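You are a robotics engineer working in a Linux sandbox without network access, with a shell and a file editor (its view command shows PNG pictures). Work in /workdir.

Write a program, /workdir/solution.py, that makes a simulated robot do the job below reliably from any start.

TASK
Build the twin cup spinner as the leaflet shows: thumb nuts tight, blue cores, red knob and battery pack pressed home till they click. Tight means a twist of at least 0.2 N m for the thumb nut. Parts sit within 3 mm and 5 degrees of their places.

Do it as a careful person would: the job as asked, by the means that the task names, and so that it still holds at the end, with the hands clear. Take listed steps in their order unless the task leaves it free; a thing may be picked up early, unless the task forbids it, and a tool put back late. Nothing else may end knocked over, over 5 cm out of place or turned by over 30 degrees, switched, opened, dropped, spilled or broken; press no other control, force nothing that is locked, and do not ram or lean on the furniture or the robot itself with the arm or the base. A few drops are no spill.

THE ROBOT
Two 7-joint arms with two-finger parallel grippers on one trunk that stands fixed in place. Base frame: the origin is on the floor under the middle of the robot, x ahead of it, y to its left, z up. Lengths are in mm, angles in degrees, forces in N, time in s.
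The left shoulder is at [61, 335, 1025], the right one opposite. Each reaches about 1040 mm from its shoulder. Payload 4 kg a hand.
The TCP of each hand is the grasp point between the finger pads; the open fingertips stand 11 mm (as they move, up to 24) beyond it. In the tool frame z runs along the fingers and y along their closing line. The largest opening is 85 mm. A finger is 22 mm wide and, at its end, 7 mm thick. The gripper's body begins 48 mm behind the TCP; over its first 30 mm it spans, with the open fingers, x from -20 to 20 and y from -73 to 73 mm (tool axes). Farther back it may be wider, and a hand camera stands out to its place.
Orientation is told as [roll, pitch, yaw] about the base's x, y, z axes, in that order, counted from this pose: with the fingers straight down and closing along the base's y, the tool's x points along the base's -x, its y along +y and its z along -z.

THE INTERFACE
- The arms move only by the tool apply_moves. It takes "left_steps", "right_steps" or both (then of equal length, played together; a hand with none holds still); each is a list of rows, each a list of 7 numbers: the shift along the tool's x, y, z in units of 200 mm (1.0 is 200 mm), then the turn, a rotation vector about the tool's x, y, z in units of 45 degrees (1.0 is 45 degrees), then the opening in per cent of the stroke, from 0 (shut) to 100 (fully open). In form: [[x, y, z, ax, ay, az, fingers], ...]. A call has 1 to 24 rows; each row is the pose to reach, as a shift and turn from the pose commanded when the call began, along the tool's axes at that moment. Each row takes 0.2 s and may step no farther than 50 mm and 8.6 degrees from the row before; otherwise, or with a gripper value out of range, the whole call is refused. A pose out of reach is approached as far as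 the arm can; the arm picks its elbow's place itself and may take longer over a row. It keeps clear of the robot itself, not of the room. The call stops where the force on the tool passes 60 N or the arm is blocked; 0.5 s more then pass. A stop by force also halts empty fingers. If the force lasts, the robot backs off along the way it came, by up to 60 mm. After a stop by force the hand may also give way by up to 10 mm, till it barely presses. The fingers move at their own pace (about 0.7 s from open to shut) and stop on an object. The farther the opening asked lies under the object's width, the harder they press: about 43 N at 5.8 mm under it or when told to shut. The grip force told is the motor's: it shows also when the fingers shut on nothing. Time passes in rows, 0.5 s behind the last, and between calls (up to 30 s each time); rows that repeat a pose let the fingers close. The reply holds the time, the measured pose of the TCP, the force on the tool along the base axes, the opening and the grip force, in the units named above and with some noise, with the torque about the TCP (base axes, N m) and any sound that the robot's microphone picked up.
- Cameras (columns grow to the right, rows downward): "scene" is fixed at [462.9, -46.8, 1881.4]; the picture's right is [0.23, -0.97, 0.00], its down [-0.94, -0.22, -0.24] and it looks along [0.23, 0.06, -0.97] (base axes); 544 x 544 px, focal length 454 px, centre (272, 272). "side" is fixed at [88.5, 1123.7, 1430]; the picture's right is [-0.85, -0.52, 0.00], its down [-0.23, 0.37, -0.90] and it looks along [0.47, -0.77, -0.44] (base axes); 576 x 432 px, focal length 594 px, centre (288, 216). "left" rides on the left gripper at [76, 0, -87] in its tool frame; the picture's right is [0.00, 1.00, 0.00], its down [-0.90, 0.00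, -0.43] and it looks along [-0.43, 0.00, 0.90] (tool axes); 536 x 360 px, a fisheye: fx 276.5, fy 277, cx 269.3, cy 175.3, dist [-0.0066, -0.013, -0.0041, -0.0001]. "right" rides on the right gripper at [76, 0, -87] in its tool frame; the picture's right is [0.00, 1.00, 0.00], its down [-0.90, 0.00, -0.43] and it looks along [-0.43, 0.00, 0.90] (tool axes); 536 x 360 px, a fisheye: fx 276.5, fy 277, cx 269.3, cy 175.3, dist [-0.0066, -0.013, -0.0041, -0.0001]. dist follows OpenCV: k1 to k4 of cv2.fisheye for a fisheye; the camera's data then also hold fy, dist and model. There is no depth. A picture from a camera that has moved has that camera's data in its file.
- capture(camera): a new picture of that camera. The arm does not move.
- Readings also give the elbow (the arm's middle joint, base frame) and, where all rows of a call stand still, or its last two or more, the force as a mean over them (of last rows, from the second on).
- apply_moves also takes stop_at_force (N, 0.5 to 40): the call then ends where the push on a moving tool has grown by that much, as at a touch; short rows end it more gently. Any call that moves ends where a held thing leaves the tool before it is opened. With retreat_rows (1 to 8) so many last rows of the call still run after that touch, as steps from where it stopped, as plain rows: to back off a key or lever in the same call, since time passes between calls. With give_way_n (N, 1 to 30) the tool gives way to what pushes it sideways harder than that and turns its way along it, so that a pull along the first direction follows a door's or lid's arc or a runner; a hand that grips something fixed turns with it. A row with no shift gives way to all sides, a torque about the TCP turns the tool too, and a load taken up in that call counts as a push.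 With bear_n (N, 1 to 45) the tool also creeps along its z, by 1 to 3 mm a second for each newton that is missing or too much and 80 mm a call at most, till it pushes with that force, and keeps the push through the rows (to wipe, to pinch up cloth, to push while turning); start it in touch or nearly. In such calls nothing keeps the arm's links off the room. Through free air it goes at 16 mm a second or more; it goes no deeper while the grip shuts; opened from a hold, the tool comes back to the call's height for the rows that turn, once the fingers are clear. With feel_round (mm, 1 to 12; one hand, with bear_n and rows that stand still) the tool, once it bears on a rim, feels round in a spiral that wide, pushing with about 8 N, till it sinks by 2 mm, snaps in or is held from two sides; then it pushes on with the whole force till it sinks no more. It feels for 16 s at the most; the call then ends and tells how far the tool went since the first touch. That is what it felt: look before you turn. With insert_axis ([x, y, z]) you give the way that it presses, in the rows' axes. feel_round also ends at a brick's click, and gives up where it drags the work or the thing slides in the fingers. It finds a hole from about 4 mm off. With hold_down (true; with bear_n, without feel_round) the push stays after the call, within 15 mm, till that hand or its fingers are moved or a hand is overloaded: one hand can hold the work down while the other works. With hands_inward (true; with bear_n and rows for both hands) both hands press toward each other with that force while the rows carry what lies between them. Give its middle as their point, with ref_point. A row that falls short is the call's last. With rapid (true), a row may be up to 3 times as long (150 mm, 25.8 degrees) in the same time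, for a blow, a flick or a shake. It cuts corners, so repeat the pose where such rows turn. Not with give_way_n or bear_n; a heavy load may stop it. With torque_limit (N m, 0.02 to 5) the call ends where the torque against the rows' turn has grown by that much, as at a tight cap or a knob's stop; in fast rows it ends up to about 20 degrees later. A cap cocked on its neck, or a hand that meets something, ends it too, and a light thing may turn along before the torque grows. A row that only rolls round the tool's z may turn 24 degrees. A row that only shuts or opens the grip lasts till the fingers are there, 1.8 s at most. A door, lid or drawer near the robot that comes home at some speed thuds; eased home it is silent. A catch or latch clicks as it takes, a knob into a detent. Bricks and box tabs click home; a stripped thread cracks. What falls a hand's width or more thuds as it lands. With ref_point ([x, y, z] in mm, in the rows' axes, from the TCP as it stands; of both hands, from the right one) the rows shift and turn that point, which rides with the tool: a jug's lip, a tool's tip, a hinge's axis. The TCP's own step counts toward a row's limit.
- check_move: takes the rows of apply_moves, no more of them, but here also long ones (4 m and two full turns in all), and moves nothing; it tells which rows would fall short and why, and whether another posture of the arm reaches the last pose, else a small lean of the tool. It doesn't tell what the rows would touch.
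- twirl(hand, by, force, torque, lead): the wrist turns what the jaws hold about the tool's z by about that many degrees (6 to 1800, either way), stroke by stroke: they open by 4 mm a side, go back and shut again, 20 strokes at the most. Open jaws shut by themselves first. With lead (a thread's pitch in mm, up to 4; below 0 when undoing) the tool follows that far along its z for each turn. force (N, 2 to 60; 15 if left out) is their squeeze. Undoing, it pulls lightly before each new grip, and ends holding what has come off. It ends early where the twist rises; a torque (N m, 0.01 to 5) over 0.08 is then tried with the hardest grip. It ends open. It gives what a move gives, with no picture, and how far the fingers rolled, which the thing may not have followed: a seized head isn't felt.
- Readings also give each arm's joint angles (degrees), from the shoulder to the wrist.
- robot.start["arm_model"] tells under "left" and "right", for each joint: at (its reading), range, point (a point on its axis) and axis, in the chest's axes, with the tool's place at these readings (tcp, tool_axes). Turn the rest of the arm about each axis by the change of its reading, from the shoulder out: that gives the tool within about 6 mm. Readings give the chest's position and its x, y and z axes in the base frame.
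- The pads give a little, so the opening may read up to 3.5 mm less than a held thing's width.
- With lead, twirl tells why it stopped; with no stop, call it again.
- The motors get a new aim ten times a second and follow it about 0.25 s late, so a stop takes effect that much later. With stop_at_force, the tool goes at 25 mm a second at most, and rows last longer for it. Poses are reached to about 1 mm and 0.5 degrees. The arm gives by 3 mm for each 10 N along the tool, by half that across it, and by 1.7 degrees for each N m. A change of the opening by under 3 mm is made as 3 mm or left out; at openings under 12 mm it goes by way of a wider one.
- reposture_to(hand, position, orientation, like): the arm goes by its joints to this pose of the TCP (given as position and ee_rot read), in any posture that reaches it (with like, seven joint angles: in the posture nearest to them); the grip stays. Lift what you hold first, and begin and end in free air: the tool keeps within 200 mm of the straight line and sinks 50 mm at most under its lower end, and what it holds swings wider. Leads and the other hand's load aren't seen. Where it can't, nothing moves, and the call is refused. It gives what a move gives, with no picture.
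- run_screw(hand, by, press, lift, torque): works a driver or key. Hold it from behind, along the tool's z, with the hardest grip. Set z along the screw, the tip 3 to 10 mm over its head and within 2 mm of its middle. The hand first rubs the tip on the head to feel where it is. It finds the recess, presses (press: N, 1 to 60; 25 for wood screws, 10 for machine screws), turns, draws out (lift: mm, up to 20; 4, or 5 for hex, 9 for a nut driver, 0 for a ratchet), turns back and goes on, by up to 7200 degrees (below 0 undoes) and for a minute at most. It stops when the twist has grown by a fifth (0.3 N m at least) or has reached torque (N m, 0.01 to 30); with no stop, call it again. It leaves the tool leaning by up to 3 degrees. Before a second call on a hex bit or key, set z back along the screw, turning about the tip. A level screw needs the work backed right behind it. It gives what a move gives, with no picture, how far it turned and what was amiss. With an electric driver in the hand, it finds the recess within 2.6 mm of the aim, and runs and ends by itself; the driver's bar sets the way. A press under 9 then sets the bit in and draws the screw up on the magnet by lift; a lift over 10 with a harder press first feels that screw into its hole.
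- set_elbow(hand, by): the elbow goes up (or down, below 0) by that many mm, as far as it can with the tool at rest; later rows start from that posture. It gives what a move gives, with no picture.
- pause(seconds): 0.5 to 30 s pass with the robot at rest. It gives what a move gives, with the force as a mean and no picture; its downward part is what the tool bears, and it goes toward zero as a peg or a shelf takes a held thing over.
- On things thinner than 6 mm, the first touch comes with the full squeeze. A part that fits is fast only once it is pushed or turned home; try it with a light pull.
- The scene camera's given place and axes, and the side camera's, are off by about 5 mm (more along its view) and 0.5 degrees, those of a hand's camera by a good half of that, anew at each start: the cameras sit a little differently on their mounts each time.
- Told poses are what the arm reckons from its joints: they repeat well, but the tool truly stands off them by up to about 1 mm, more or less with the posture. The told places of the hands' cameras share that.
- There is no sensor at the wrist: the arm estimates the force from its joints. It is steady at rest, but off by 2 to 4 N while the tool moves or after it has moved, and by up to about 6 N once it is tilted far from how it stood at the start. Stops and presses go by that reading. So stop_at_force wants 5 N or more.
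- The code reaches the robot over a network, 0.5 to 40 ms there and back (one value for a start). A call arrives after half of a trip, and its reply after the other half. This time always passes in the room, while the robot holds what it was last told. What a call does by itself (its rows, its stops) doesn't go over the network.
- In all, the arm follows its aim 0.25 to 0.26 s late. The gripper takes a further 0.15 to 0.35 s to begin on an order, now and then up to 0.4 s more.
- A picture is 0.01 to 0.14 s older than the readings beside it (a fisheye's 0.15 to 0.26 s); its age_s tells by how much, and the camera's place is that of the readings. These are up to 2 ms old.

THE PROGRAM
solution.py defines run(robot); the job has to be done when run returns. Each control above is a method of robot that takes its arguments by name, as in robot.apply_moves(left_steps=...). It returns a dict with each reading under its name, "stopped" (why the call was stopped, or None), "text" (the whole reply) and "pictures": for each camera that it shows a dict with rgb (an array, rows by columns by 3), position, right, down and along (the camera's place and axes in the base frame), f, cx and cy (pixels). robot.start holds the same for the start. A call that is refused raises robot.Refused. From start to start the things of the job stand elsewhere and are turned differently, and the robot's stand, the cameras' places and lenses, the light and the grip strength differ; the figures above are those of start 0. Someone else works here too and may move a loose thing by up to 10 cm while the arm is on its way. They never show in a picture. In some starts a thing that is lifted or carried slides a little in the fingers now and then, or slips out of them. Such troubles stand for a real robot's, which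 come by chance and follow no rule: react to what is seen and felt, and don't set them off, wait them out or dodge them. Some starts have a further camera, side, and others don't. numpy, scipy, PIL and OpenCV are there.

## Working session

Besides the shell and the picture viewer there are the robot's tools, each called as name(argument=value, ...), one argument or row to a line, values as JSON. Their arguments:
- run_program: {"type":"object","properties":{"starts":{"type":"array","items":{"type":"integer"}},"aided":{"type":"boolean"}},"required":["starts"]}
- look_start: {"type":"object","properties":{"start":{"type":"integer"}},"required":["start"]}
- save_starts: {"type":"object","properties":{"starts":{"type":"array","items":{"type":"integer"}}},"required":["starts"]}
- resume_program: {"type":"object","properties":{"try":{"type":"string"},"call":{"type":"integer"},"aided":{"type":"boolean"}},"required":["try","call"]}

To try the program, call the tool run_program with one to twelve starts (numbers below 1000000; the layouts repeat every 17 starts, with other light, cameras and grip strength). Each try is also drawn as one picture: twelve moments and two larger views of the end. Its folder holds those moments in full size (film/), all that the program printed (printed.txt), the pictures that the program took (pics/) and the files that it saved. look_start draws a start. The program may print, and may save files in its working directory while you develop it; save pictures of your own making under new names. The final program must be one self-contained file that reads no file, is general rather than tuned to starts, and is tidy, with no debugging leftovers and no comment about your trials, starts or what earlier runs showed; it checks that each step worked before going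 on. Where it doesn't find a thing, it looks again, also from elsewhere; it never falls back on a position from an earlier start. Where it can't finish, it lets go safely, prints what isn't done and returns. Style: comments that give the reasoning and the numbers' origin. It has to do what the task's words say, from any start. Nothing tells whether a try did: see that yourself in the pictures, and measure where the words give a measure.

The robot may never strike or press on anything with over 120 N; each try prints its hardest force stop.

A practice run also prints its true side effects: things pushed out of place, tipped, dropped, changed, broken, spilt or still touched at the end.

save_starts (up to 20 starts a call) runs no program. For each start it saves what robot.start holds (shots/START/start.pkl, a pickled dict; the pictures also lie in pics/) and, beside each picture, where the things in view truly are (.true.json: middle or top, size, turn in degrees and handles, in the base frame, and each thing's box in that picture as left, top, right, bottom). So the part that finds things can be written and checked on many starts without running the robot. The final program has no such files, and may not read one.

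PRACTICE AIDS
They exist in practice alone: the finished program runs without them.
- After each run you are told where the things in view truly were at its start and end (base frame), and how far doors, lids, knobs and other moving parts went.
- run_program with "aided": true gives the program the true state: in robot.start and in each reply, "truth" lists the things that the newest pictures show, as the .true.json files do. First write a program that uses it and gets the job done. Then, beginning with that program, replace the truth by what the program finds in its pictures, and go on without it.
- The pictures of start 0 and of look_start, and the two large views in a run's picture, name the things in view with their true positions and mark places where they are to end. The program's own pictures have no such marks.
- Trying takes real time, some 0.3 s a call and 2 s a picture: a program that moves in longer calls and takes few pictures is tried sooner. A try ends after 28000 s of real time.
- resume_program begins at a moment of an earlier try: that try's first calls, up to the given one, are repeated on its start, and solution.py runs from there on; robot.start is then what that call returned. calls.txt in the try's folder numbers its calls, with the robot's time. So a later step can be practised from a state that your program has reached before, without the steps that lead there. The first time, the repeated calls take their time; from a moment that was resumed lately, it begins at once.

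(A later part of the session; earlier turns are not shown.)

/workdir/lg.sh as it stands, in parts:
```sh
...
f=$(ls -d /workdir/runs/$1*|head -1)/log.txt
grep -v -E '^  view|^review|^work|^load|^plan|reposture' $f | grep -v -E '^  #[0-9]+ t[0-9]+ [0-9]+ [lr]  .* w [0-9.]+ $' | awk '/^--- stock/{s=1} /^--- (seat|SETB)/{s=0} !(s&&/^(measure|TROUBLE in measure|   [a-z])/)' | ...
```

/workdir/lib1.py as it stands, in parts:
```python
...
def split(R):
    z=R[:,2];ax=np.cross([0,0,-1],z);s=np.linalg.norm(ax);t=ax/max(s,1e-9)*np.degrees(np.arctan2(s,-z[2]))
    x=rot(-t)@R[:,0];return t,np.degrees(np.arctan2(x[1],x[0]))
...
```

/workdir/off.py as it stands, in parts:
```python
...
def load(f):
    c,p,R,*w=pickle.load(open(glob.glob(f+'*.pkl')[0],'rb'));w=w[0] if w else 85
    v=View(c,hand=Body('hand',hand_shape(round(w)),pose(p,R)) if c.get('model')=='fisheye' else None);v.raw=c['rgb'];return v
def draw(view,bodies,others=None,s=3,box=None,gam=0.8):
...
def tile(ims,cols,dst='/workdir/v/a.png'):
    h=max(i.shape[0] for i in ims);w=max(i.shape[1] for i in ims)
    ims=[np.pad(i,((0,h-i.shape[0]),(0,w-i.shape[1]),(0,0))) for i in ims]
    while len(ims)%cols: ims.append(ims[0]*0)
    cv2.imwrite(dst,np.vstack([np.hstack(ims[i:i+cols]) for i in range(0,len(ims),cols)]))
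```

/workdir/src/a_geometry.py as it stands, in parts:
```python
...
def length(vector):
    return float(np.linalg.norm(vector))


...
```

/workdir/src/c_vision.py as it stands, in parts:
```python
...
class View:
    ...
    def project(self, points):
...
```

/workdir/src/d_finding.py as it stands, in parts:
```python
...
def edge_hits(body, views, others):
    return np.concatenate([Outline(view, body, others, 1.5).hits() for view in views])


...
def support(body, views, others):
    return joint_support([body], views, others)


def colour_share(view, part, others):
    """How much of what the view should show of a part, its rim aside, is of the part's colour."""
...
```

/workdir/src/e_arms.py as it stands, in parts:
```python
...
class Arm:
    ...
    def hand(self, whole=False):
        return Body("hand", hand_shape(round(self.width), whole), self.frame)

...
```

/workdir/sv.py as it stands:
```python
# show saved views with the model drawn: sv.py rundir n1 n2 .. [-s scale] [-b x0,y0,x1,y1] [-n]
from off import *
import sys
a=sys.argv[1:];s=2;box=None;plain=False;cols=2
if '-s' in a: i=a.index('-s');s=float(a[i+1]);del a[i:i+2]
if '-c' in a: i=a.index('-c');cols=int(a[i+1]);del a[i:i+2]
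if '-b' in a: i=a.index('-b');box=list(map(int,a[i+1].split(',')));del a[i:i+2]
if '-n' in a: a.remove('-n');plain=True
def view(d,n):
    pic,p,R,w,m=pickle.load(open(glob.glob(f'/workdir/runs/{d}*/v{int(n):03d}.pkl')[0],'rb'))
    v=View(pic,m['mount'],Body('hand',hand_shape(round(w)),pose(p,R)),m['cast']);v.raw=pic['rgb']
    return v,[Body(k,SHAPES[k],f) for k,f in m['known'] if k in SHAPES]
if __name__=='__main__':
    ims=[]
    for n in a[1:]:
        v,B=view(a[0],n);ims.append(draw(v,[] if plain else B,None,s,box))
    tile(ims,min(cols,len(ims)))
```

```bash
cd /workdir && for k in 18 20 22; do echo "#### $k"; grep -B9 -A3 -E '^--- SETBACK' runs/032_start$k/log.txt | grep -v -E 'reposture|^plan' | awk 'BEGIN{RS="--\n"} !/(get at the bar|bar does not|not the bar)/{print $0 "--"}' | sed 's/stopped in row/row/; s/ (right hand)//; s/ (left hand)//; s/; the commanded pose is now the measured one//; s/  */ /g' | cut -c1-170; done
```

```text
#### 18
 #323 t531 8 r 439.2 -399.5 1174.5 | 0.2 0.1 -179.9 F -0.9 1.4 2.5 w 85.3 
 #324 t533 10 l 582.9 245.2 878.3 | 0.3 -0.2 159.4 F -0.4 0.8 -0.1 w 85.3 
 view 110 left
review nut [583.59 246.59 748.09] y139.2 t0.0 moved [ 0.3 -0.04 -0.11] [-0. -0. -0.] 0.79/83 0.1s
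 #326 t535 6 l 583.3 246.5 812.5 | -0.2 0.0 159.0 F -1.1 1.2 0.4 w 39.5 
 view 111 left
TROUBLE in review the nut is not where it was seen
TROUBLE in fit_part the nut is not where it was seen
--- SETBACK the nut is not where it was seen @ build fit_part fetch take review
 #329 t538 1 l 583.5 246.7 812.9 | -0.1 0.0 159.1 F -0.9 0.8 0.9 w 48.9 
 #330 t540 8 l stop=15 583.4 246.8 848.4 | -0.1 0.0 159.1 F -0.6 0.1 -1.0 w 48.9 
 #331 t541 2 l 583.4 246.5 889.7 | -0.1 0.0 159.1 F 0.0 2.2 -1.3 w 48.9 
--
 view 209 right
review guard [ 765.97 -440.52 748.28] y-89.4 t0.0 moved [ 0.11 0.67 -1.1 ] [ 0. -0. 0.15] 0.85/186 0.2s
 #735 t1661 2 r 756.0 -441.3 897.7 | 0.2 9.9 -179.7 F -0.1 0.7 2.4 w 27.3 
 view 210 right
review guard [ 766.01 -441.22 748.21] y-89.6 t0.0 moved [ 0.69 0.03 -0.08] [ 0. -0. -0.2] 0.85/185 0.1s
 #737 t1663 6 r stop=10 762.9 -441.3 863.3 | -0.1 9.9 -179.3 F -0.6 1.0 2.0 w 27.3 
 #738 t1664 1 r 763.0 -440.9 864.6 | -0.1 9.9 -179.3 F -0.7 1.3 1.7 w 14.0 
 #739 t1666 4 r 763.2 -441.3 879.6 | -0.1 9.9 -179.3 F -3.1 1.9 1.1 w 0.0 row 4: the held thing left the tool
TROUBLE in fit_part a move was stopped: row 4: the held thing left the tool
--- SETBACK a move was stopped: row 4: the held thing left the tool @ build fit_part fetch lift move drive
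 #741 t1668 1 r 763.2 -441.3 879.6 | -0.1 9.9 -179.3 F -2.5 2.0 1.3 w 0.0 
 #742 t1670 7 r stop=15 757.7 -441.2 914.2 | -0.1 9.9 -179.3 F -2.1 0.1 2.0 w 0.0 
 #743 t1673 11 r 439.8 -400.0 1174.8 | 0.1 0.0 -179.9 F -2.1 1.6 2.0 w 0.0 
--
#### 20
 view 14 right
work [689.94 35.84 756.31] y6.9 t0.0 moved [-0.81 0.21 -1.01] [-0.04 0. -0.02] 0.76/779 0.1s
 #35 t82 1 r 736.6 -39.5 876.7 | 0.1 9.8 -143.0 F -2.0 0.0 1.2 w 25.8 
 #36 t84 6 r stop=10 741.6 -36.1 842.0 | 0.1 9.8 -142.9 F -0.6 0.5 2.2 w 25.8 
 #37 t85 1 l 644.2 105.8 842.4 | -0.1 10.2 -163.4 F 3.3 -0.4 -0.7 w 5.4 
 #37 t85 1 r 741.5 -36.1 841.9 | 0.1 9.8 -143.5 F -1.6 1.5 1.8 w 5.4 
 #38 t90 24 l 661.1 163.0 839.8 | 0.8 9.5 147.3 F 0.8 -0.9 0.9 w 5.4 row 19: the held thing left the tool
 #38 t90 24 r 623.6 0.4 842.0 | -0.1 9.9 167.3 F -0.4 0.9 0.9 w 0.0 row 19: the held thing left the tool
TROUBLE in bring_base a move was stopped: row 19: the held thing left the tool
--- SETBACK a move was stopped: row 19: the held thing left the tool @ build bring_base drive
 #40 t93 1 l 661.1 163.0 839.8 | 0.7 9.5 147.3 F 0.5 0.0 0.5 w 13.9 
 #41 t95 8 l stop=15 656.6 167.0 874.7 | 0.8 9.5 147.3 F 1.7 -0.5 -0.6 w 13.9 
 #42 t96 1 l 656.4 167.0 893.5 | 0.7 9.5 147.3 F 0.6 0.7 -1.7 w 13.9 
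--
 #249 t406 12 r 749.9 -342.1 898.1 | 0.1 14.8 176.4 F 0.0 1.2 0.5 w 85.3 
 view 76 right
review guard [ 765. -341.81 748.42] y-93.6 t0.0 moved [-0.97 -0.01 0.18] [-0. -0. -0.01] 0.82/224 0.2s
 #251 t407 2 r 752.0 -340.6 897.6 | 0.2 15.2 176.4 F -1.9 -0.1 1.4 w 27.5 
 view 77 right
TROUBLE in review the guard is not where it was seen
TROUBLE in fit_part the guard is not where it was seen
--- SETBACK the guard is not where it was seen @ build fit_part fetch take review
 #254 t412 11 r 439.4 -401.3 1175.3 | -0.3 0.0 179.9 F -2.1 1.5 0.9 w 27.5 
--
 #483 t1151 twirl r by=600 lead=1.0 torque=0.35 522.6 117.9 850.6 | 0.1 -0.8 41.6 F -2.1 0.7 -0.2 w 39.1 
 >> ['fingers rolled: 523.0', 'strokes: 9']
 #484 t1151 1 r 522.6 117.9 850.6 | 0.1 -0.8 41.7 F -2.1 0.9 -0.2 w 39.1 
 #485 t1153 4 r 522.2 117.0 885.3 | 0.1 -0.8 41.6 F -1.1 1.2 -0.6 w 39.1 
 #486 t1154 3 r 522.2 117.6 890.1 | 0.1 -0.9 41.6 F -0.3 2.0 0.4 w 85.3 
 view 147 right
work [599.89 82.1 756.04] y-88.7 t0.1 moved [-0.38 1.28 0.43] [ 0.05 -0.06 -0.04] 0.75/1256 0.4s
measure nut left 0.09 [-0.05 -0.29 0. ] [ 0.01 -0.01 -0. ] 0.73/89
TROUBLE in tighten a nut won't come tight
--- SETBACK a nut won't come tight @ build tighten
 #489 t1159 24 r 504.3 8.5 949.4 | 0.7 -0.8 -3.5 F -1.4 1.8 -0.3 w 85.3 
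 >> ['right hand out of reach, approached as far as the arm can: row 7 (row 7: joint 6, 7 at its end (1 is at the shoulder); short by 19.0 mm and 8.0 degrees)']
--
 #779 t1844 24 r 628.3 -330.0 879.0 | 0.0 0.0 86.7 F -1.9 1.8 0.7 w 85.3 
 #780 t1845 1 r 628.3 -329.5 879.1 | 0.0 0.0 86.9 F -1.9 1.6 0.9 w 85.3 
 view 220 right
review motor [ 629.8 -329.88 747.93] y-93.4 t0.0 moved [ 0.6 1.21 -0.31] [ 0. -0. -0.3] 0.74/224 0.2s
 #782 t1846 3 r 629.4 -329.5 855.1 | 0.0 0.0 86.9 F -1.4 1.4 0.1 w 46.2 
 view 221 right
review motor [ 629.72 -329.95 747.95] y-93.5 t0.0 moved [ 0.07 -0.08 0.02] [ 0. -0. -0.08] 0.76/212 0.1s
 #784 t1848 6 r stop=10 630.9 -329.5 841.3 | 0.0 0.0 86.9 F -0.8 1.6 1.0 w 46.2 row 5: FORCE; 
TROUBLE in fit_part the fingers met something on their way in
--- SETBACK the fingers met something on their way in @ build fit_part fetch take close_in
 #786 t1850 1 r 630.0 -329.6 841.2 | 0.0 0.0 86.4 F -1.8 0.0 -0.1 w 46.2 
 #787 t1853 8 r stop=15 630.2 -329.2 876.4 | 0.0 0.0 86.4 F -0.9 -0.2 0.6 w 46.2 
 #788 t1853 1 r 629.9 -329.3 889.5 | 0.0 0.1 86.4 F -0.6 -0.9 -1.1 w 46.2 
--
#### 22
--- seat 11 nut
 #527 t1053 10 l 722.8 460.5 881.1 | 0.0 -20.0 95.3 F -0.9 0.7 -0.2 w 85.2 
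 view 155 left
review nut [722.09 475.79 747.95] y135.4 t0.0 moved [-3.13 0.44 -0.16] [-0. -0. -0.] 0.77/64 0.1s
 #529 t1055 7 l 723.6 455.5 809.2 | 0.1 -20.1 95.3 F -0.1 1.4 -1.4 w 39.2 
 view 156 left
TROUBLE in review the nut is not where it was seen
TROUBLE in fit_part the nut is not where it was seen
--- SETBACK the nut is not where it was seen @ build fit_part fetch take review
 #532 t1057 1 l 723.8 455.6 808.5 | 0.1 -20.1 95.3 F -0.2 1.3 -0.9 w 39.2 
 #533 t1059 7 l stop=15 725.1 443.1 841.8 | 0.1 -20.1 95.3 F -0.1 1.3 -1.2 w 39.2 
 #534 t1060 3 l 725.0 444.4 892.5 | 0.0 -20.1 95.3 F -0.7 0.0 -1.1 w 39.2 
--
 #563 t1108 7 r 440.5 -399.6 1175.8 | 0.2 0.0 179.8 F 0.5 0.1 -2.1 w 84.8 
 #564 t1112 14 l 721.7 470.5 879.0 | 0.0 10.1 -84.5 F -1.3 0.9 -0.7 w 85.2 
 view 169 left
review nut [720.35 475.6 748.05] y135.4 t0.0 moved [-0.95 1.86 0.02] [0. 0. 0.] 0.69/43 0.1s
 #566 t1114 6 l 720.8 466.2 809.9 | -0.1 10.1 -84.5 F 0.0 -0.6 -1.5 w 30.8 
 view 170 left
TROUBLE in review the nut is not where it was seen
TROUBLE in fit_part the nut is not where it was seen
--- SETBACK the nut is not where it was seen @ build fit_part fetch take review
 #569 t1116 1 l 720.9 466.0 810.0 | -0.1 10.1 -84.5 F -0.1 -0.6 -1.6 w 39.6 
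 #570 t1118 7 l stop=15 721.6 459.8 844.4 | 0.0 10.1 -84.5 F 0.5 0.9 -2.4 w 39.6 
 #571 t1119 2 l 721.4 460.6 891.8 | 0.0 10.1 -84.5 F 0.5 1.4 -1.7 w 39.6 
--
load motor moved (tool axes) [ 0.29 0.17 -0.17] [0.17 0.25 0.09] 0.51/154 0.1s
sight motor left 25.89 [0.95 0.63 0. ] [ 0.2 -0.22 -0.48]
 #822 t1573 2 r 601.7 7.1 847.8 | 0.5 -5.5 90.1 F 2.1 -0.5 -1.5 w 42.0 
 #823 t1576 13 r stop=8 601.7 7.1 828.2 | 0.9 -5.7 90.1 F 0.2 -0.7 -0.9 w 42.0 row 13: FORCE; 
 view 237 right
work [602.41 124.17 756.4 ] y-89.8 t0.1 moved [-0.25 0.68 0.15] [ 0.04 -0.02 -0.07] 0.71/341 0.6s
TROUBLE in sight_load the motor is not seen in the hand
TROUBLE in sight the motor is not seen in the hand
TROUBLE in fit_part the motor is not seen in the hand
--- SETBACK the motor is not seen in the hand @ build fit_part insert slide_home sight sight_load
 #826 t1580 1 r 601.7 7.1 828.2 | 0.8 -5.7 90.1 F 0.7 -0.6 -0.8 w 51.1 
 #827 t1582 4 r 601.1 3.9 862.4 | 0.9 -5.7 90.1 F -0.2 0.1 -0.6 w 51.1 
 #828 t1583 2 r 601.5 3.7 889.0 | 0.8 -5.6 90.1 F -0.4 -0.5 -2.1 w 51.1 
--
```

```bash
cd /workdir && export OMP_NUM_THREADS=1 && cat > sv2.py <<'EOF'
# sv2.py run:view:kind[:index] ...  -> crops round that kind's believed place (plain | model)
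from sv import *
ims=[]
for a in sys.argv[1:]:
    r,n,kind,*ix=a.split(':');v,B=view(r,n)
    P=sorted([p for p in B if p.kind==kind],key=lambda p:length(p.centre-v.hand.place));p=P[int(ix[0]) if ix else 0]
    c=v.project(p.centre);r=min(p.radius*277/length(p.centre-v.place)+22,170);s=200/r;c=np.clip(c,r,v.size-r)
    print(a,'sup %.2f n %d colour %.2f'%(support(p,[v],B),len(edge_hits(p,[v],B)),colour_share(v,p,B)))
    for M in ([],[p]): ims.append(draw(v,M,B,s,(c[0]-r,c[1]-r,c[0]+r,c[1]+r)))
tile(ims,4)
EOF
grep -n -B3 'measure bar left 6.63' runs/032_start22/log.txt | cut -c1-150; python3 sv2.py 032_start18:111:nut 032_start22:156:nut 032_start22:170:nut 032_start20:77:guard 032_start20:221:motor 032_start22:237:motor
```

```text
455-  #242 t399 3 r  576.9 78.3 891.6 | -0.9 -0.2 -179.9 F 0.5 0.0 -0.7 w 84.8 
456-  view 74 right
457-work [600.69 125.24 756.97] y-89.7 t0.1 moved [-0.1   0.11 -0.12] [0.07 0.03 0.02] 0.73/1262 0.4s
458:measure bar left 6.63 [ 0.58 -0.06 -0.  ] [-0.04  0.02 -0.12] 0.74/118
032_start18:111:nut sup 0.03 n 89 colour 0.00
032_start22:156:nut sup 0.00 n 0 colour 0.00
032_start22:170:nut sup 0.30 n 18 colour 0.48
032_start20:77:guard sup 0.21 n 221 colour 1.00
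032_start20:221:motor sup 0.75 n 212 colour 0.84
032_start22:237:motor sup 0.42 n 131 colour 0.89
```

View /workdir/v/a.png

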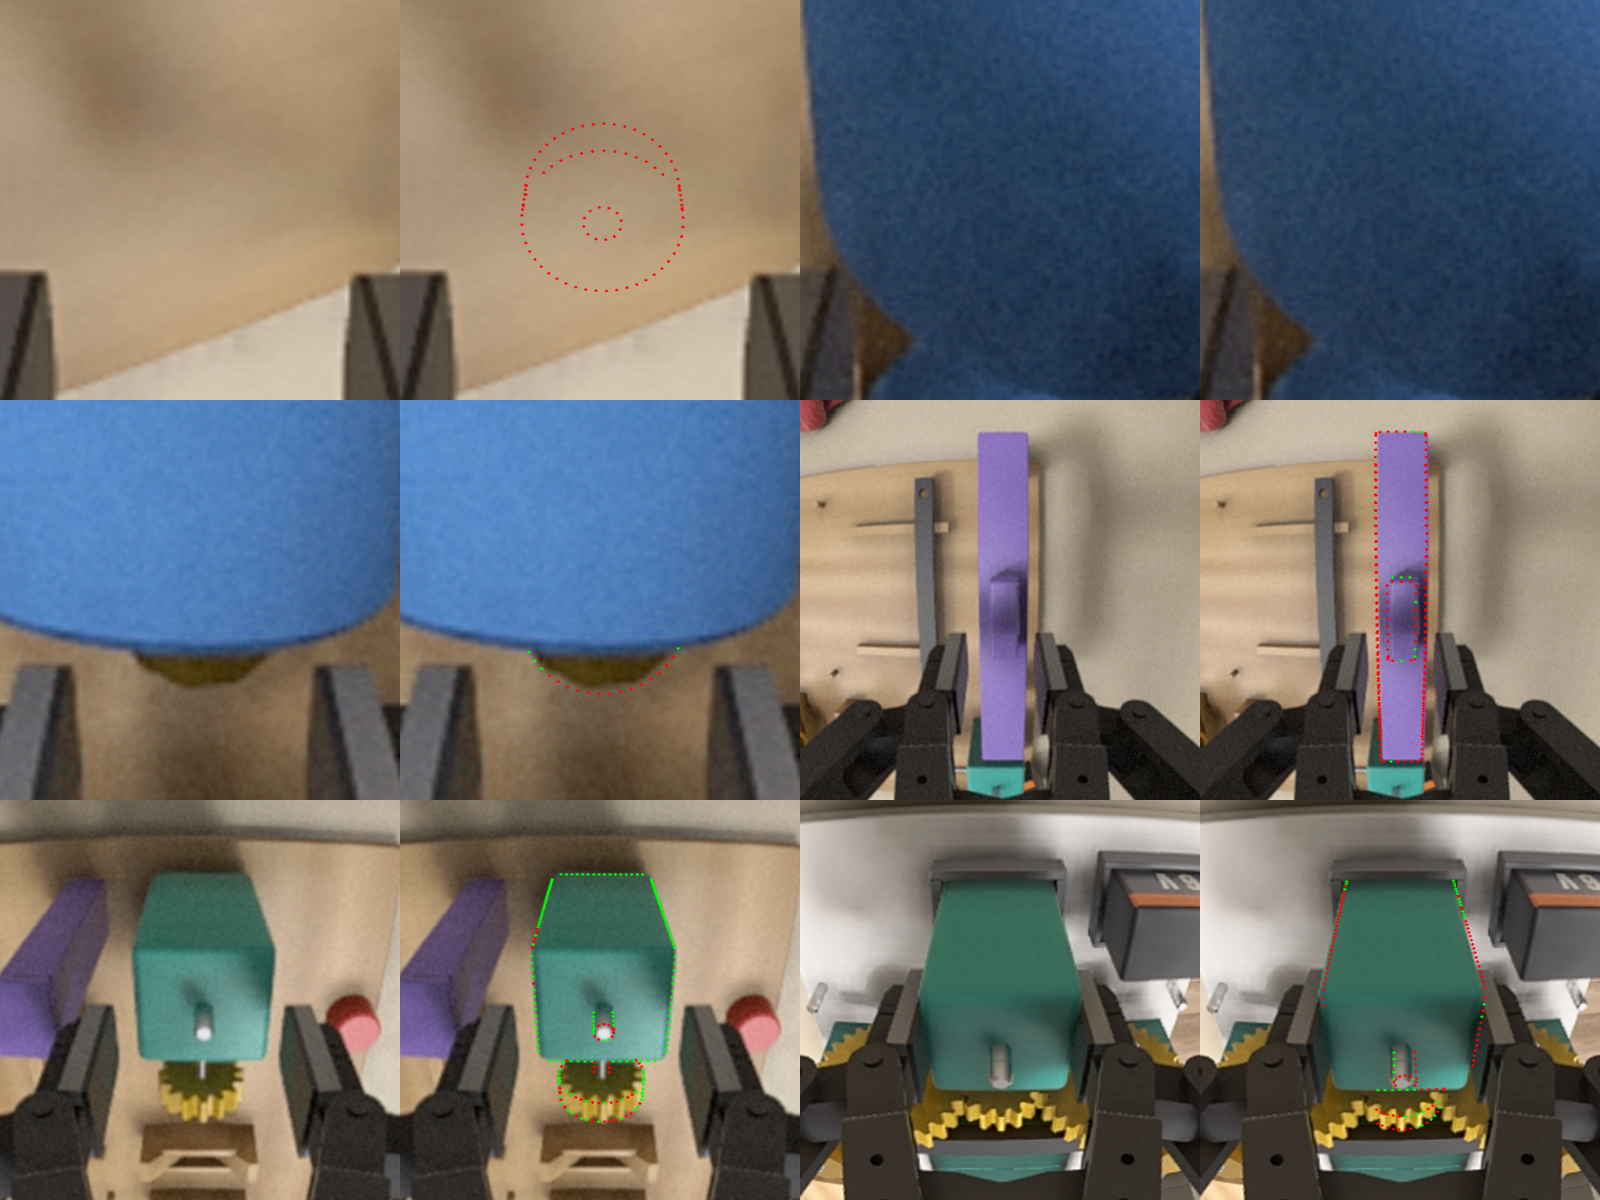

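```bash
cd /workdir && export OMP_NUM_THREADS=1 && grep -E '^=== STATE' runs/032_start22/log.txt | awk '{printf "%s:%s/%s ", $3,$7,$9}'; echo; sed -n '/seat 9 nut/,/STATE 9/p' runs/032_start22/log.txt | grep -v '^plan' | sed 's/stopped in row/row/; s/ (right hand)//; s/ (left hand)//; s/  */ /g' | cut -c1-130; cat > /tmp/c.py <<'EOF'
import pickle,glob,numpy as np
for r in (18,20,22):
    d=[]
    for f in sorted(glob.glob(f'/workdir/runs/032_start{r}/v*.pkl')):
        pic,p,R,w,m=pickle.load(open(f,'rb'));d.append(R.T@(np.array(pic['position'])-p))
    d=np.array(d);e=np.linalg.norm(d-np.median(d,0),axis=1);print(r,np.median(d,0),np.percentile(e,[50,90,99,100]),[(i+1,round(x,1)) for i,x in enumerate(e) if x>0.8], pic.get('age_s'))
EOF
python3 /tmp/c.py; python3 sv2.py 032_start22:74:bar 032_start20:76:guard
```

```text
stock27:38/135 base:105/232 0:146/327 1:177/405 2:208/478 3:236/521 4:269/587 5:298/636 6:336/722 stock272:429/913 stock314:488/1009 stock353:542/1108 stock392:595/1195 8:752/1489 9:894/1775 10:1044/2092 stock562:1091/2175 stock599:1148/2257 11:1297/2527 12:1338/2615 13:1363/2658 14:1410/2776 15:1457/2901 16:1550/3082 stock856:1612/3215 17:1644/3270 18:1675/3348 19:1736/3533 stock952:1766/3609 
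--- seat 9 nut
 #437 t764 9 l 568.2 488.8 878.6 | -0.1 0.2 148.3 F 0.5 0.8 -1.9 w 84.8 
 view 139 left
review nut [571.04 487.4 747.98] y-31.7 t0.0 moved [ 3.01 -0.13 -0.06] [0. 0. 0.] 0.68/80 0.1s
 #439 t766 6 l 570.5 487.2 811.9 | 0.1 -0.1 148.6 F -2.0 2.3 -1.2 w 39.6 
 view 140 left
review nut [570.6 487.6 748.06] y-31.7 t0.0 moved [-0.48 -0.07 0.08] [ 0. 0. -0.] 0.72/89 0.0s
 #441 t768 6 l stop=10 570.6 488.1 777.9 | 0.2 -0.2 148.1 F -1.1 1.1 0.6 w 39.6 
 #442 t769 1 l 570.7 488.2 777.8 | 0.1 -0.1 148.1 F -0.7 1.2 0.4 w 26.0 
 #443 t770 4 l 570.6 488.1 792.8 | 0.1 -0.2 148.1 F -0.7 0.5 -3.0 w 26.0 
 #444 t772 5 l 570.3 488.2 896.8 | 0.1 -0.2 148.1 F -0.2 1.7 -1.2 w 26.0 
 #445 t774 9 l 524.4 158.7 896.6 | -0.1 0.4 110.2 F -0.1 2.5 -1.9 w 26.0 
 #446 t775 2 l 524.8 160.6 886.0 | -0.1 0.4 110.2 F -0.5 1.2 -0.5 w 26.0 
 view 141 left
work [601.58 124.01 756.62] y-89.9 t0.2 moved [0.03 0.52 0.35] [ 0.01 0.07 -0.04] 0.69/1119 0.5s
load nut moved (tool axes) [ 0.04 -0.28 0.03] [ 0.03 -0.11 -0.01] 0.69/66 0.1s
sight nut left 31.66 [-1.1 0.39 0. ] [ 0.05 -0.13 0. ]
 #448 t777 2 l 525.3 159.2 878.7 | -0.1 -0.3 110.3 F -0.6 1.0 -1.0 w 26.0 
 view 142 left
work [601.7 124.05 756.34] y-89.8 t0.2 moved [-0.04 0.12 -0.27] [ 0. -0.05 0.06] 0.69/1010 0.5s
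load nut moved (tool axes) [-0.08 0.12 -0.08] [-0.02 -0. 0.01] 0.70/65 0.1s
sight nut left 24.75 [-0.08 0.17 -0. ] [ 0.05 0.62 -0. ]
 #450 t778 2 l 524.9 158.8 873.4 | -0.1 0.4 110.3 F -0.3 1.3 -0.7 w 26.0 
 #451 t781 13 l stop=8 524.9 158.9 860.0 | 0.0 0.4 110.2 F -1.0 1.4 1.4 w 26.0 row 12: FORCE; 
 view 143 left
work [601.42 124.27 756.11] y-89.8 t0.2 moved [-0.22 -0.27 -0.23] [-0.02 -0. -0. ] 0.69/934 0.4s
load nut moved (tool axes) [0.09 0. 0.06] [-0.02 0.03 0. ] 0.64/65 0.1s
measure nut left 5.55 [ 0.23 -0.05 0. ] [-0.01 0.09 0. ] 0.62/67
sight nut left 5.55 [ 0.23 -0.05 0. ] [-0.01 0.09 0. ]
 #453 t783 1 l 525.2 159.9 860.0 | 0.0 0.4 110.2 F -1.2 0.9 0.0 w 33.5 
 #454 t784 4 l 525.5 159.9 894.9 | 0.0 0.4 110.2 F -0.4 1.6 -2.4 w 33.5 
 #455 t786 3 l 525.5 159.9 895.3 | 0.0 0.4 110.2 F -0.2 1.5 -2.5 w 85.2 
 view 144 left
work [601.55 124.27 756.26] y-89.9 t0.2 moved [-0.01 0.13 0.15] [ 0.05 0.07 -0.09] 0.70/1254 0.4s
measure nut left 4.67 [ 0.17 0.11 -0. ] [0.01 0.02 0. ] 0.58/90
--- seat 9 nut
 #457 t792 24 l 525.2 158.4 891.3 | 0.1 -0.2 -68.3 F -1.3 1.1 -0.7 w 39.2 
 #458 t793 2 l 525.2 159.2 891.5 | -0.2 0.3 -60.7 F -1.6 1.2 -1.6 w 39.2 
 #459 t794 3 l 525.1 159.7 873.5 | 0.1 -0.2 -60.7 F 0.0 0.1 -0.5 w 39.2 
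 view 145 left
work [599.35 123.06 756.53] y-89.7 t0.1 moved [ 1.21 -2.2 0.27] [-0.13 0.05 0.19] 0.71/881 0.4s
measure nut left 6.26 [-0.27 0.57 0. ] [-0.04 -0.06 0. ] 0.76/91
 #461 t796 3 l stop=10 524.1 158.6 858.8 | 0.1 -0.2 -61.2 F -0.4 1.5 0.5 w 39.2 
 #462 t801 14 l 525.3 159.4 858.1 | 0.3 -0.3 18.8 F -0.2 4.5 0.3 w 26.0 
 #463 t806 14 l 524.8 157.9 858.3 | 0.0 0.1 -61.1 F -0.3 1.4 -1.9 w 35.2 
 #464 t811 14 l 524.9 159.4 857.2 | 0.2 -0.2 18.7 F 0.4 3.6 -0.9 w 25.2 
 #465 t816 14 l 523.8 158.3 857.4 | 0.3 -0.1 -60.8 F 0.3 1.2 -1.1 w 34.4 
 #466 t822 14 l 524.8 159.5 855.5 | 0.1 -0.3 18.4 F -0.7 3.3 -1.2 w 25.2 
 #467 t827 14 l 524.0 157.9 856.4 | 0.2 -0.1 -60.8 F 0.1 1.9 -1.4 w 34.4 
 #468 t832 14 l 524.6 159.3 854.2 | 0.1 -0.3 18.7 F 0.6 2.9 -1.4 w 25.2 
 #469 t837 14 l 524.0 157.6 855.3 | 0.2 -0.1 -61.0 F 0.4 1.4 -0.9 w 34.4 
 #470 t842 14 l 524.4 159.4 853.5 | 0.1 -0.2 18.7 F 1.1 3.1 -0.1 w 25.2 
 #471 t848 14 l 524.4 158.3 854.9 | 0.2 -0.1 -60.9 F -0.1 0.5 -2.4 w 34.4 
 #472 t853 14 l 524.4 159.4 852.9 | 0.1 -0.4 18.9 F 0.5 3.2 -1.8 w 25.2 
 #473 t858 14 l 524.1 158.0 854.4 | 0.0 0.2 -61.1 F -0.1 1.4 -1.9 w 34.4 
 #474 t863 14 l 524.7 159.4 852.0 | 0.1 -0.4 18.8 F 0.1 3.4 -0.6 w 25.2 
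 #475 t868 14 l 523.9 158.0 853.5 | 0.2 0.0 -61.2 F -1.1 1.5 -1.3 w 34.4 
 #476 t873 14 l 524.2 159.2 851.4 | 0.0 -0.3 19.0 F -1.3 3.9 -1.3 w 25.6 
 #477 t878 14 l 524.1 158.2 853.0 | 0.2 -0.1 -60.9 F -0.8 0.6 -1.9 w 34.8 
 #478 t891 twirl l by=600 lead=1.0 torque=0.35 524.5 158.9 852.6 | 0.1 0.0 -79.1 F -0.4 1.5 -2.5 w 38.4 the twist at the wrist ros
 >> ['fingers rolled: 17.0', 'strokes: 2']
 #479 t891 1 l 524.5 158.9 852.7 | 0.1 0.0 -79.1 F -0.5 1.4 -2.4 w 38.4 
 #480 t893 4 l 524.5 158.4 888.0 | 0.1 0.0 -79.1 F -0.6 1.8 -4.3 w 38.4 
 #481 t894 3 l 524.3 158.5 889.2 | 0.1 0.0 -79.1 F -0.5 1.9 -4.0 w 85.2 
 view 146 left
work [598.83 123.78 756.25] y-89.9 t0.1 moved [-0.73 -0.51 -0.28] [-0.08 -0.03 -0.12] 0.71/1399 0.5s
measure nut left -0.08 [-0.23 0.37 0. ] [-0.03 -0.04 0. ] 0.78/89
=== STATE 9 call 482 t 894 real 1775
18 [ 76.4817743   -0.37201232 -86.17150923] [0.41113881 0.84106241 1.24525778 1.30737996] [(14, np.float64(0.8)), (45, np.float64(0.8)), (96, np.float64(0.8)), (130, np.float64(0.8)), (140, np.float64(1.3)), (142, np.float64(1.2)), (143, np.float64(0.8)), (144, np.float64(1.2)), (145, np.float64(0.9)), (152, np.float64(1.3)), (153, np.float64(0.8)), (160, np.float64(1.0)), (162, np.float64(0.9)), (163, np.float64(1.1)), (164, np.float64(0.9)), (165, np.float64(1.0)), (166, np.float64(1.0)), (167, np.float64(1.2)), (168, np.float64(1.2)), (169, np.float64(1.0)), (170, np.float64(1.1)), (171, np.float64(1.0)), (172, np.float64(1.3)), (173, np.float64(0.9)), (180, np.float64(1.0)), (191, np.float64(1.0)), (192, np.float64(1.0)), (194, np.float64(0.8)), (196, np.float64(0.9)), (197, np.float64(0.8)), (200, np.float64(0.8)), (201, np.float64(0.9)), (202, np.float64(0.9))] 0.248
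20 [ 76.56531843   0.5        -86.08299451] [0.50225146 1.11202451 1.66453626 1.79785235] [(28, np.float64(1.0)), (58, np.float64(1.3)), (60, np.float64(0.9)), (63, np.float64(0.8)), (68, np.float64(0.8)), (69, np.float64(0.8)), (132, np.float64(0.8)), (133, np.float64(0.9)), (134, np.float64(1.2)), (137, np.float64(0.9)), (142, np.float64(1.5)), (143, np.float64(1.3)), (144, np.float64(1.7)), (145, np.float64(0.9)), (146, np.float64(1.5)), (147, np.float64(1.7)), (164, np.float64(1.1)), (165, np.float64(0.9)), (166, np.float64(0.9)), (167, np.float64(1.3)), (168, np.float64(1.0)), (176, np.float64(1.8)), (177, np.float64(1.1)), (178, np.float64(1.1)), (179, np.float64(1.3)), (180, np.float64(1.4)), (181, np.float64(1.2)), (182, np.float64(1.2)), (183, np.float64(1.0)), (184, np.float64(0.9)), (185, np.float64(1.0)), (186, np.float64(0.9)), (187, np.float64(1.2)), (188, np.float64(1.3)), (189, np.float64(1.1)), (192, np.float64(1.1)), (195, np.float64(1.3)), (204, np.float64(1.3)), (207, np.float64(0.8)), (210, np.float64(1.5)), (211, np.float64(1.3)), (212, np.float64(1.0)), (213, np.float64(1.7)), (216, np.float64(0.9)), (217, np.float64(1.1)), (218, np.float64(1.0)), (219, np.float64(1.1)), (220, np.float64(1.1)), (221, np.float64(1.4)), (234, np.float64(1.2)), (235, np.float64(1.0)), (236, np.float64(1.1)), (237, np.float64(1.4)), (238, np.float64(1.4)), (239, np.float64(1.1)), (240, np.float64(1.0)), (241, np.float64(0.9)), (243, np.float64(0.9))] 0.18
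22 [ 76.31979387   0.60815175 -86.06038221] [0.56246612 1.1317868  1.59341239 1.75463619] [(47, np.float64(0.9)), (49, np.float64(0.8)), (52, np.float64(0.9)), (53, np.float64(0.8)), (69, np.float64(0.8)), (70, np.float64(0.9)), (105, np.float64(0.8)), (128, np.float64(0.8)), (137, np.float64(0.9)), (138, np.float64(0.8)), (141, np.float64(1.0)), (145, np.float64(1.1)), (146, np.float64(1.1)), (153, np.float64(1.2)), (154, np.float64(1.1)), (155, np.float64(0.9)), (156, np.float64(0.9)), (169, np.float64(1.2)), (170, np.float64(1.0)), (179, np.float64(0.9)), (183, np.float64(1.1)), (189, np.float64(1.2)), (190, np.float64(1.1)), (191, np.float64(1.2)), (192, np.float64(1.1)), (193, np.float64(1.1)), (194, np.float64(1.3)), (195, np.float64(1.4)), (196, np.float64(1.1)), (197, np.float64(1.2)), (198, np.float64(1.0)), (200, np.float64(1.3)), (201, np.float64(1.3)), (202, np.float64(1.1)), (203, np.float64(1.3)), (204, np.float64(1.1)), (205, np.float64(0.9)), (207, np.float64(0.9)), (209, np.float64(0.9)), (210, np.float64(1.7)), (212, np.float64(0.9)), (214, np.float64(0.9)), (216, np.float64(0.8)), (217, np.float64(1.0)), (218, np.float64(1.6)), (220, np.float64(0.8)), (223, np.float64(1.6)), (224, np.float64(1.5)), (225, np.float64(1.8)), (226, np.float64(1.5)), (227, np.float64(1.2)), (229, np.float64(0.9)), (230, np.float64(1.3)), (231, np.float64(1.4)), (232, np.float64(1.2)), (233, np.float64(1.3)), (234, np.float64(1.4)), (235, np.float64(1.4)), (236, np.float64(1.6)), (237, np.float64(1.4)), (250, np.float64(1.2)), (251, np.float64(1.3)), (252, np.float64(1.1)), (253, np.float64(1.1)), (254, np.float64(0.9)), (255, np.float64(0.9)), (257, np.float64(0.9)), (258, np.float64(1.0)), (259, np.float64(1.0))] 0.241
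032_start22:74:bar sup 0.76 n 125 colour 0.97
032_start20:76:guard sup 0.37 n 225 colour 1.00
```

View /workdir/v/a.png

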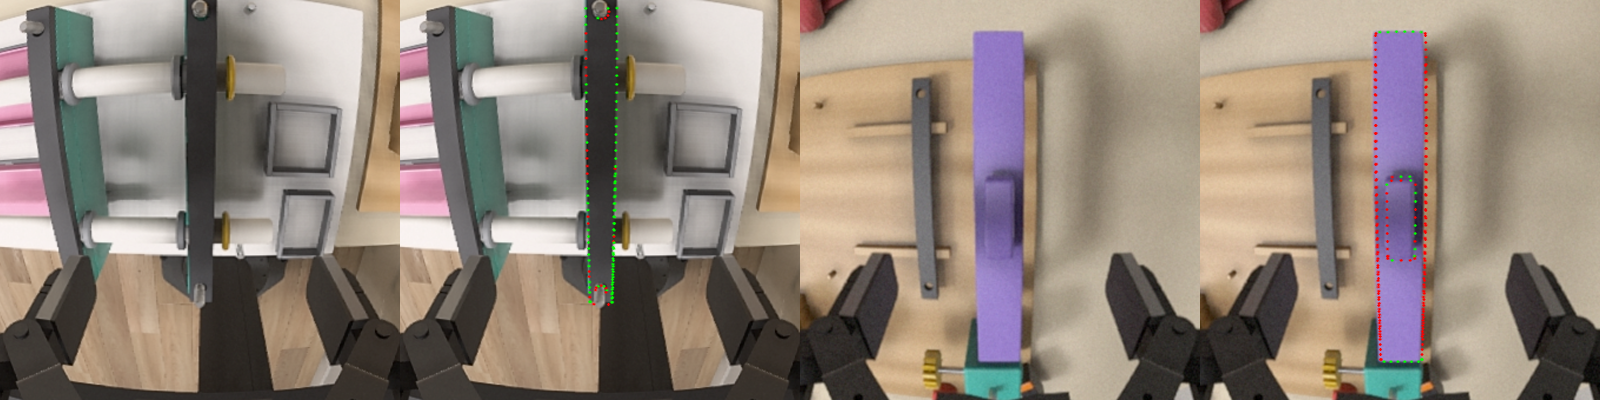

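```bash
cd /workdir && wc -l src/*.py
```

```text
   229 src/a_geometry.py
   151 src/b_shapes.py
   261 src/c_vision.py
   428 src/d_finding.py
   165 src/e_arms.py
   132 src/f_grips.py
   264 src/g_bench.py
   105 src/h_base.py
    99 src/i_seats.py
   122 src/j_fetching.py
   226 src/k_fitting.py
   132 src/z_run.py
  2314 total
```

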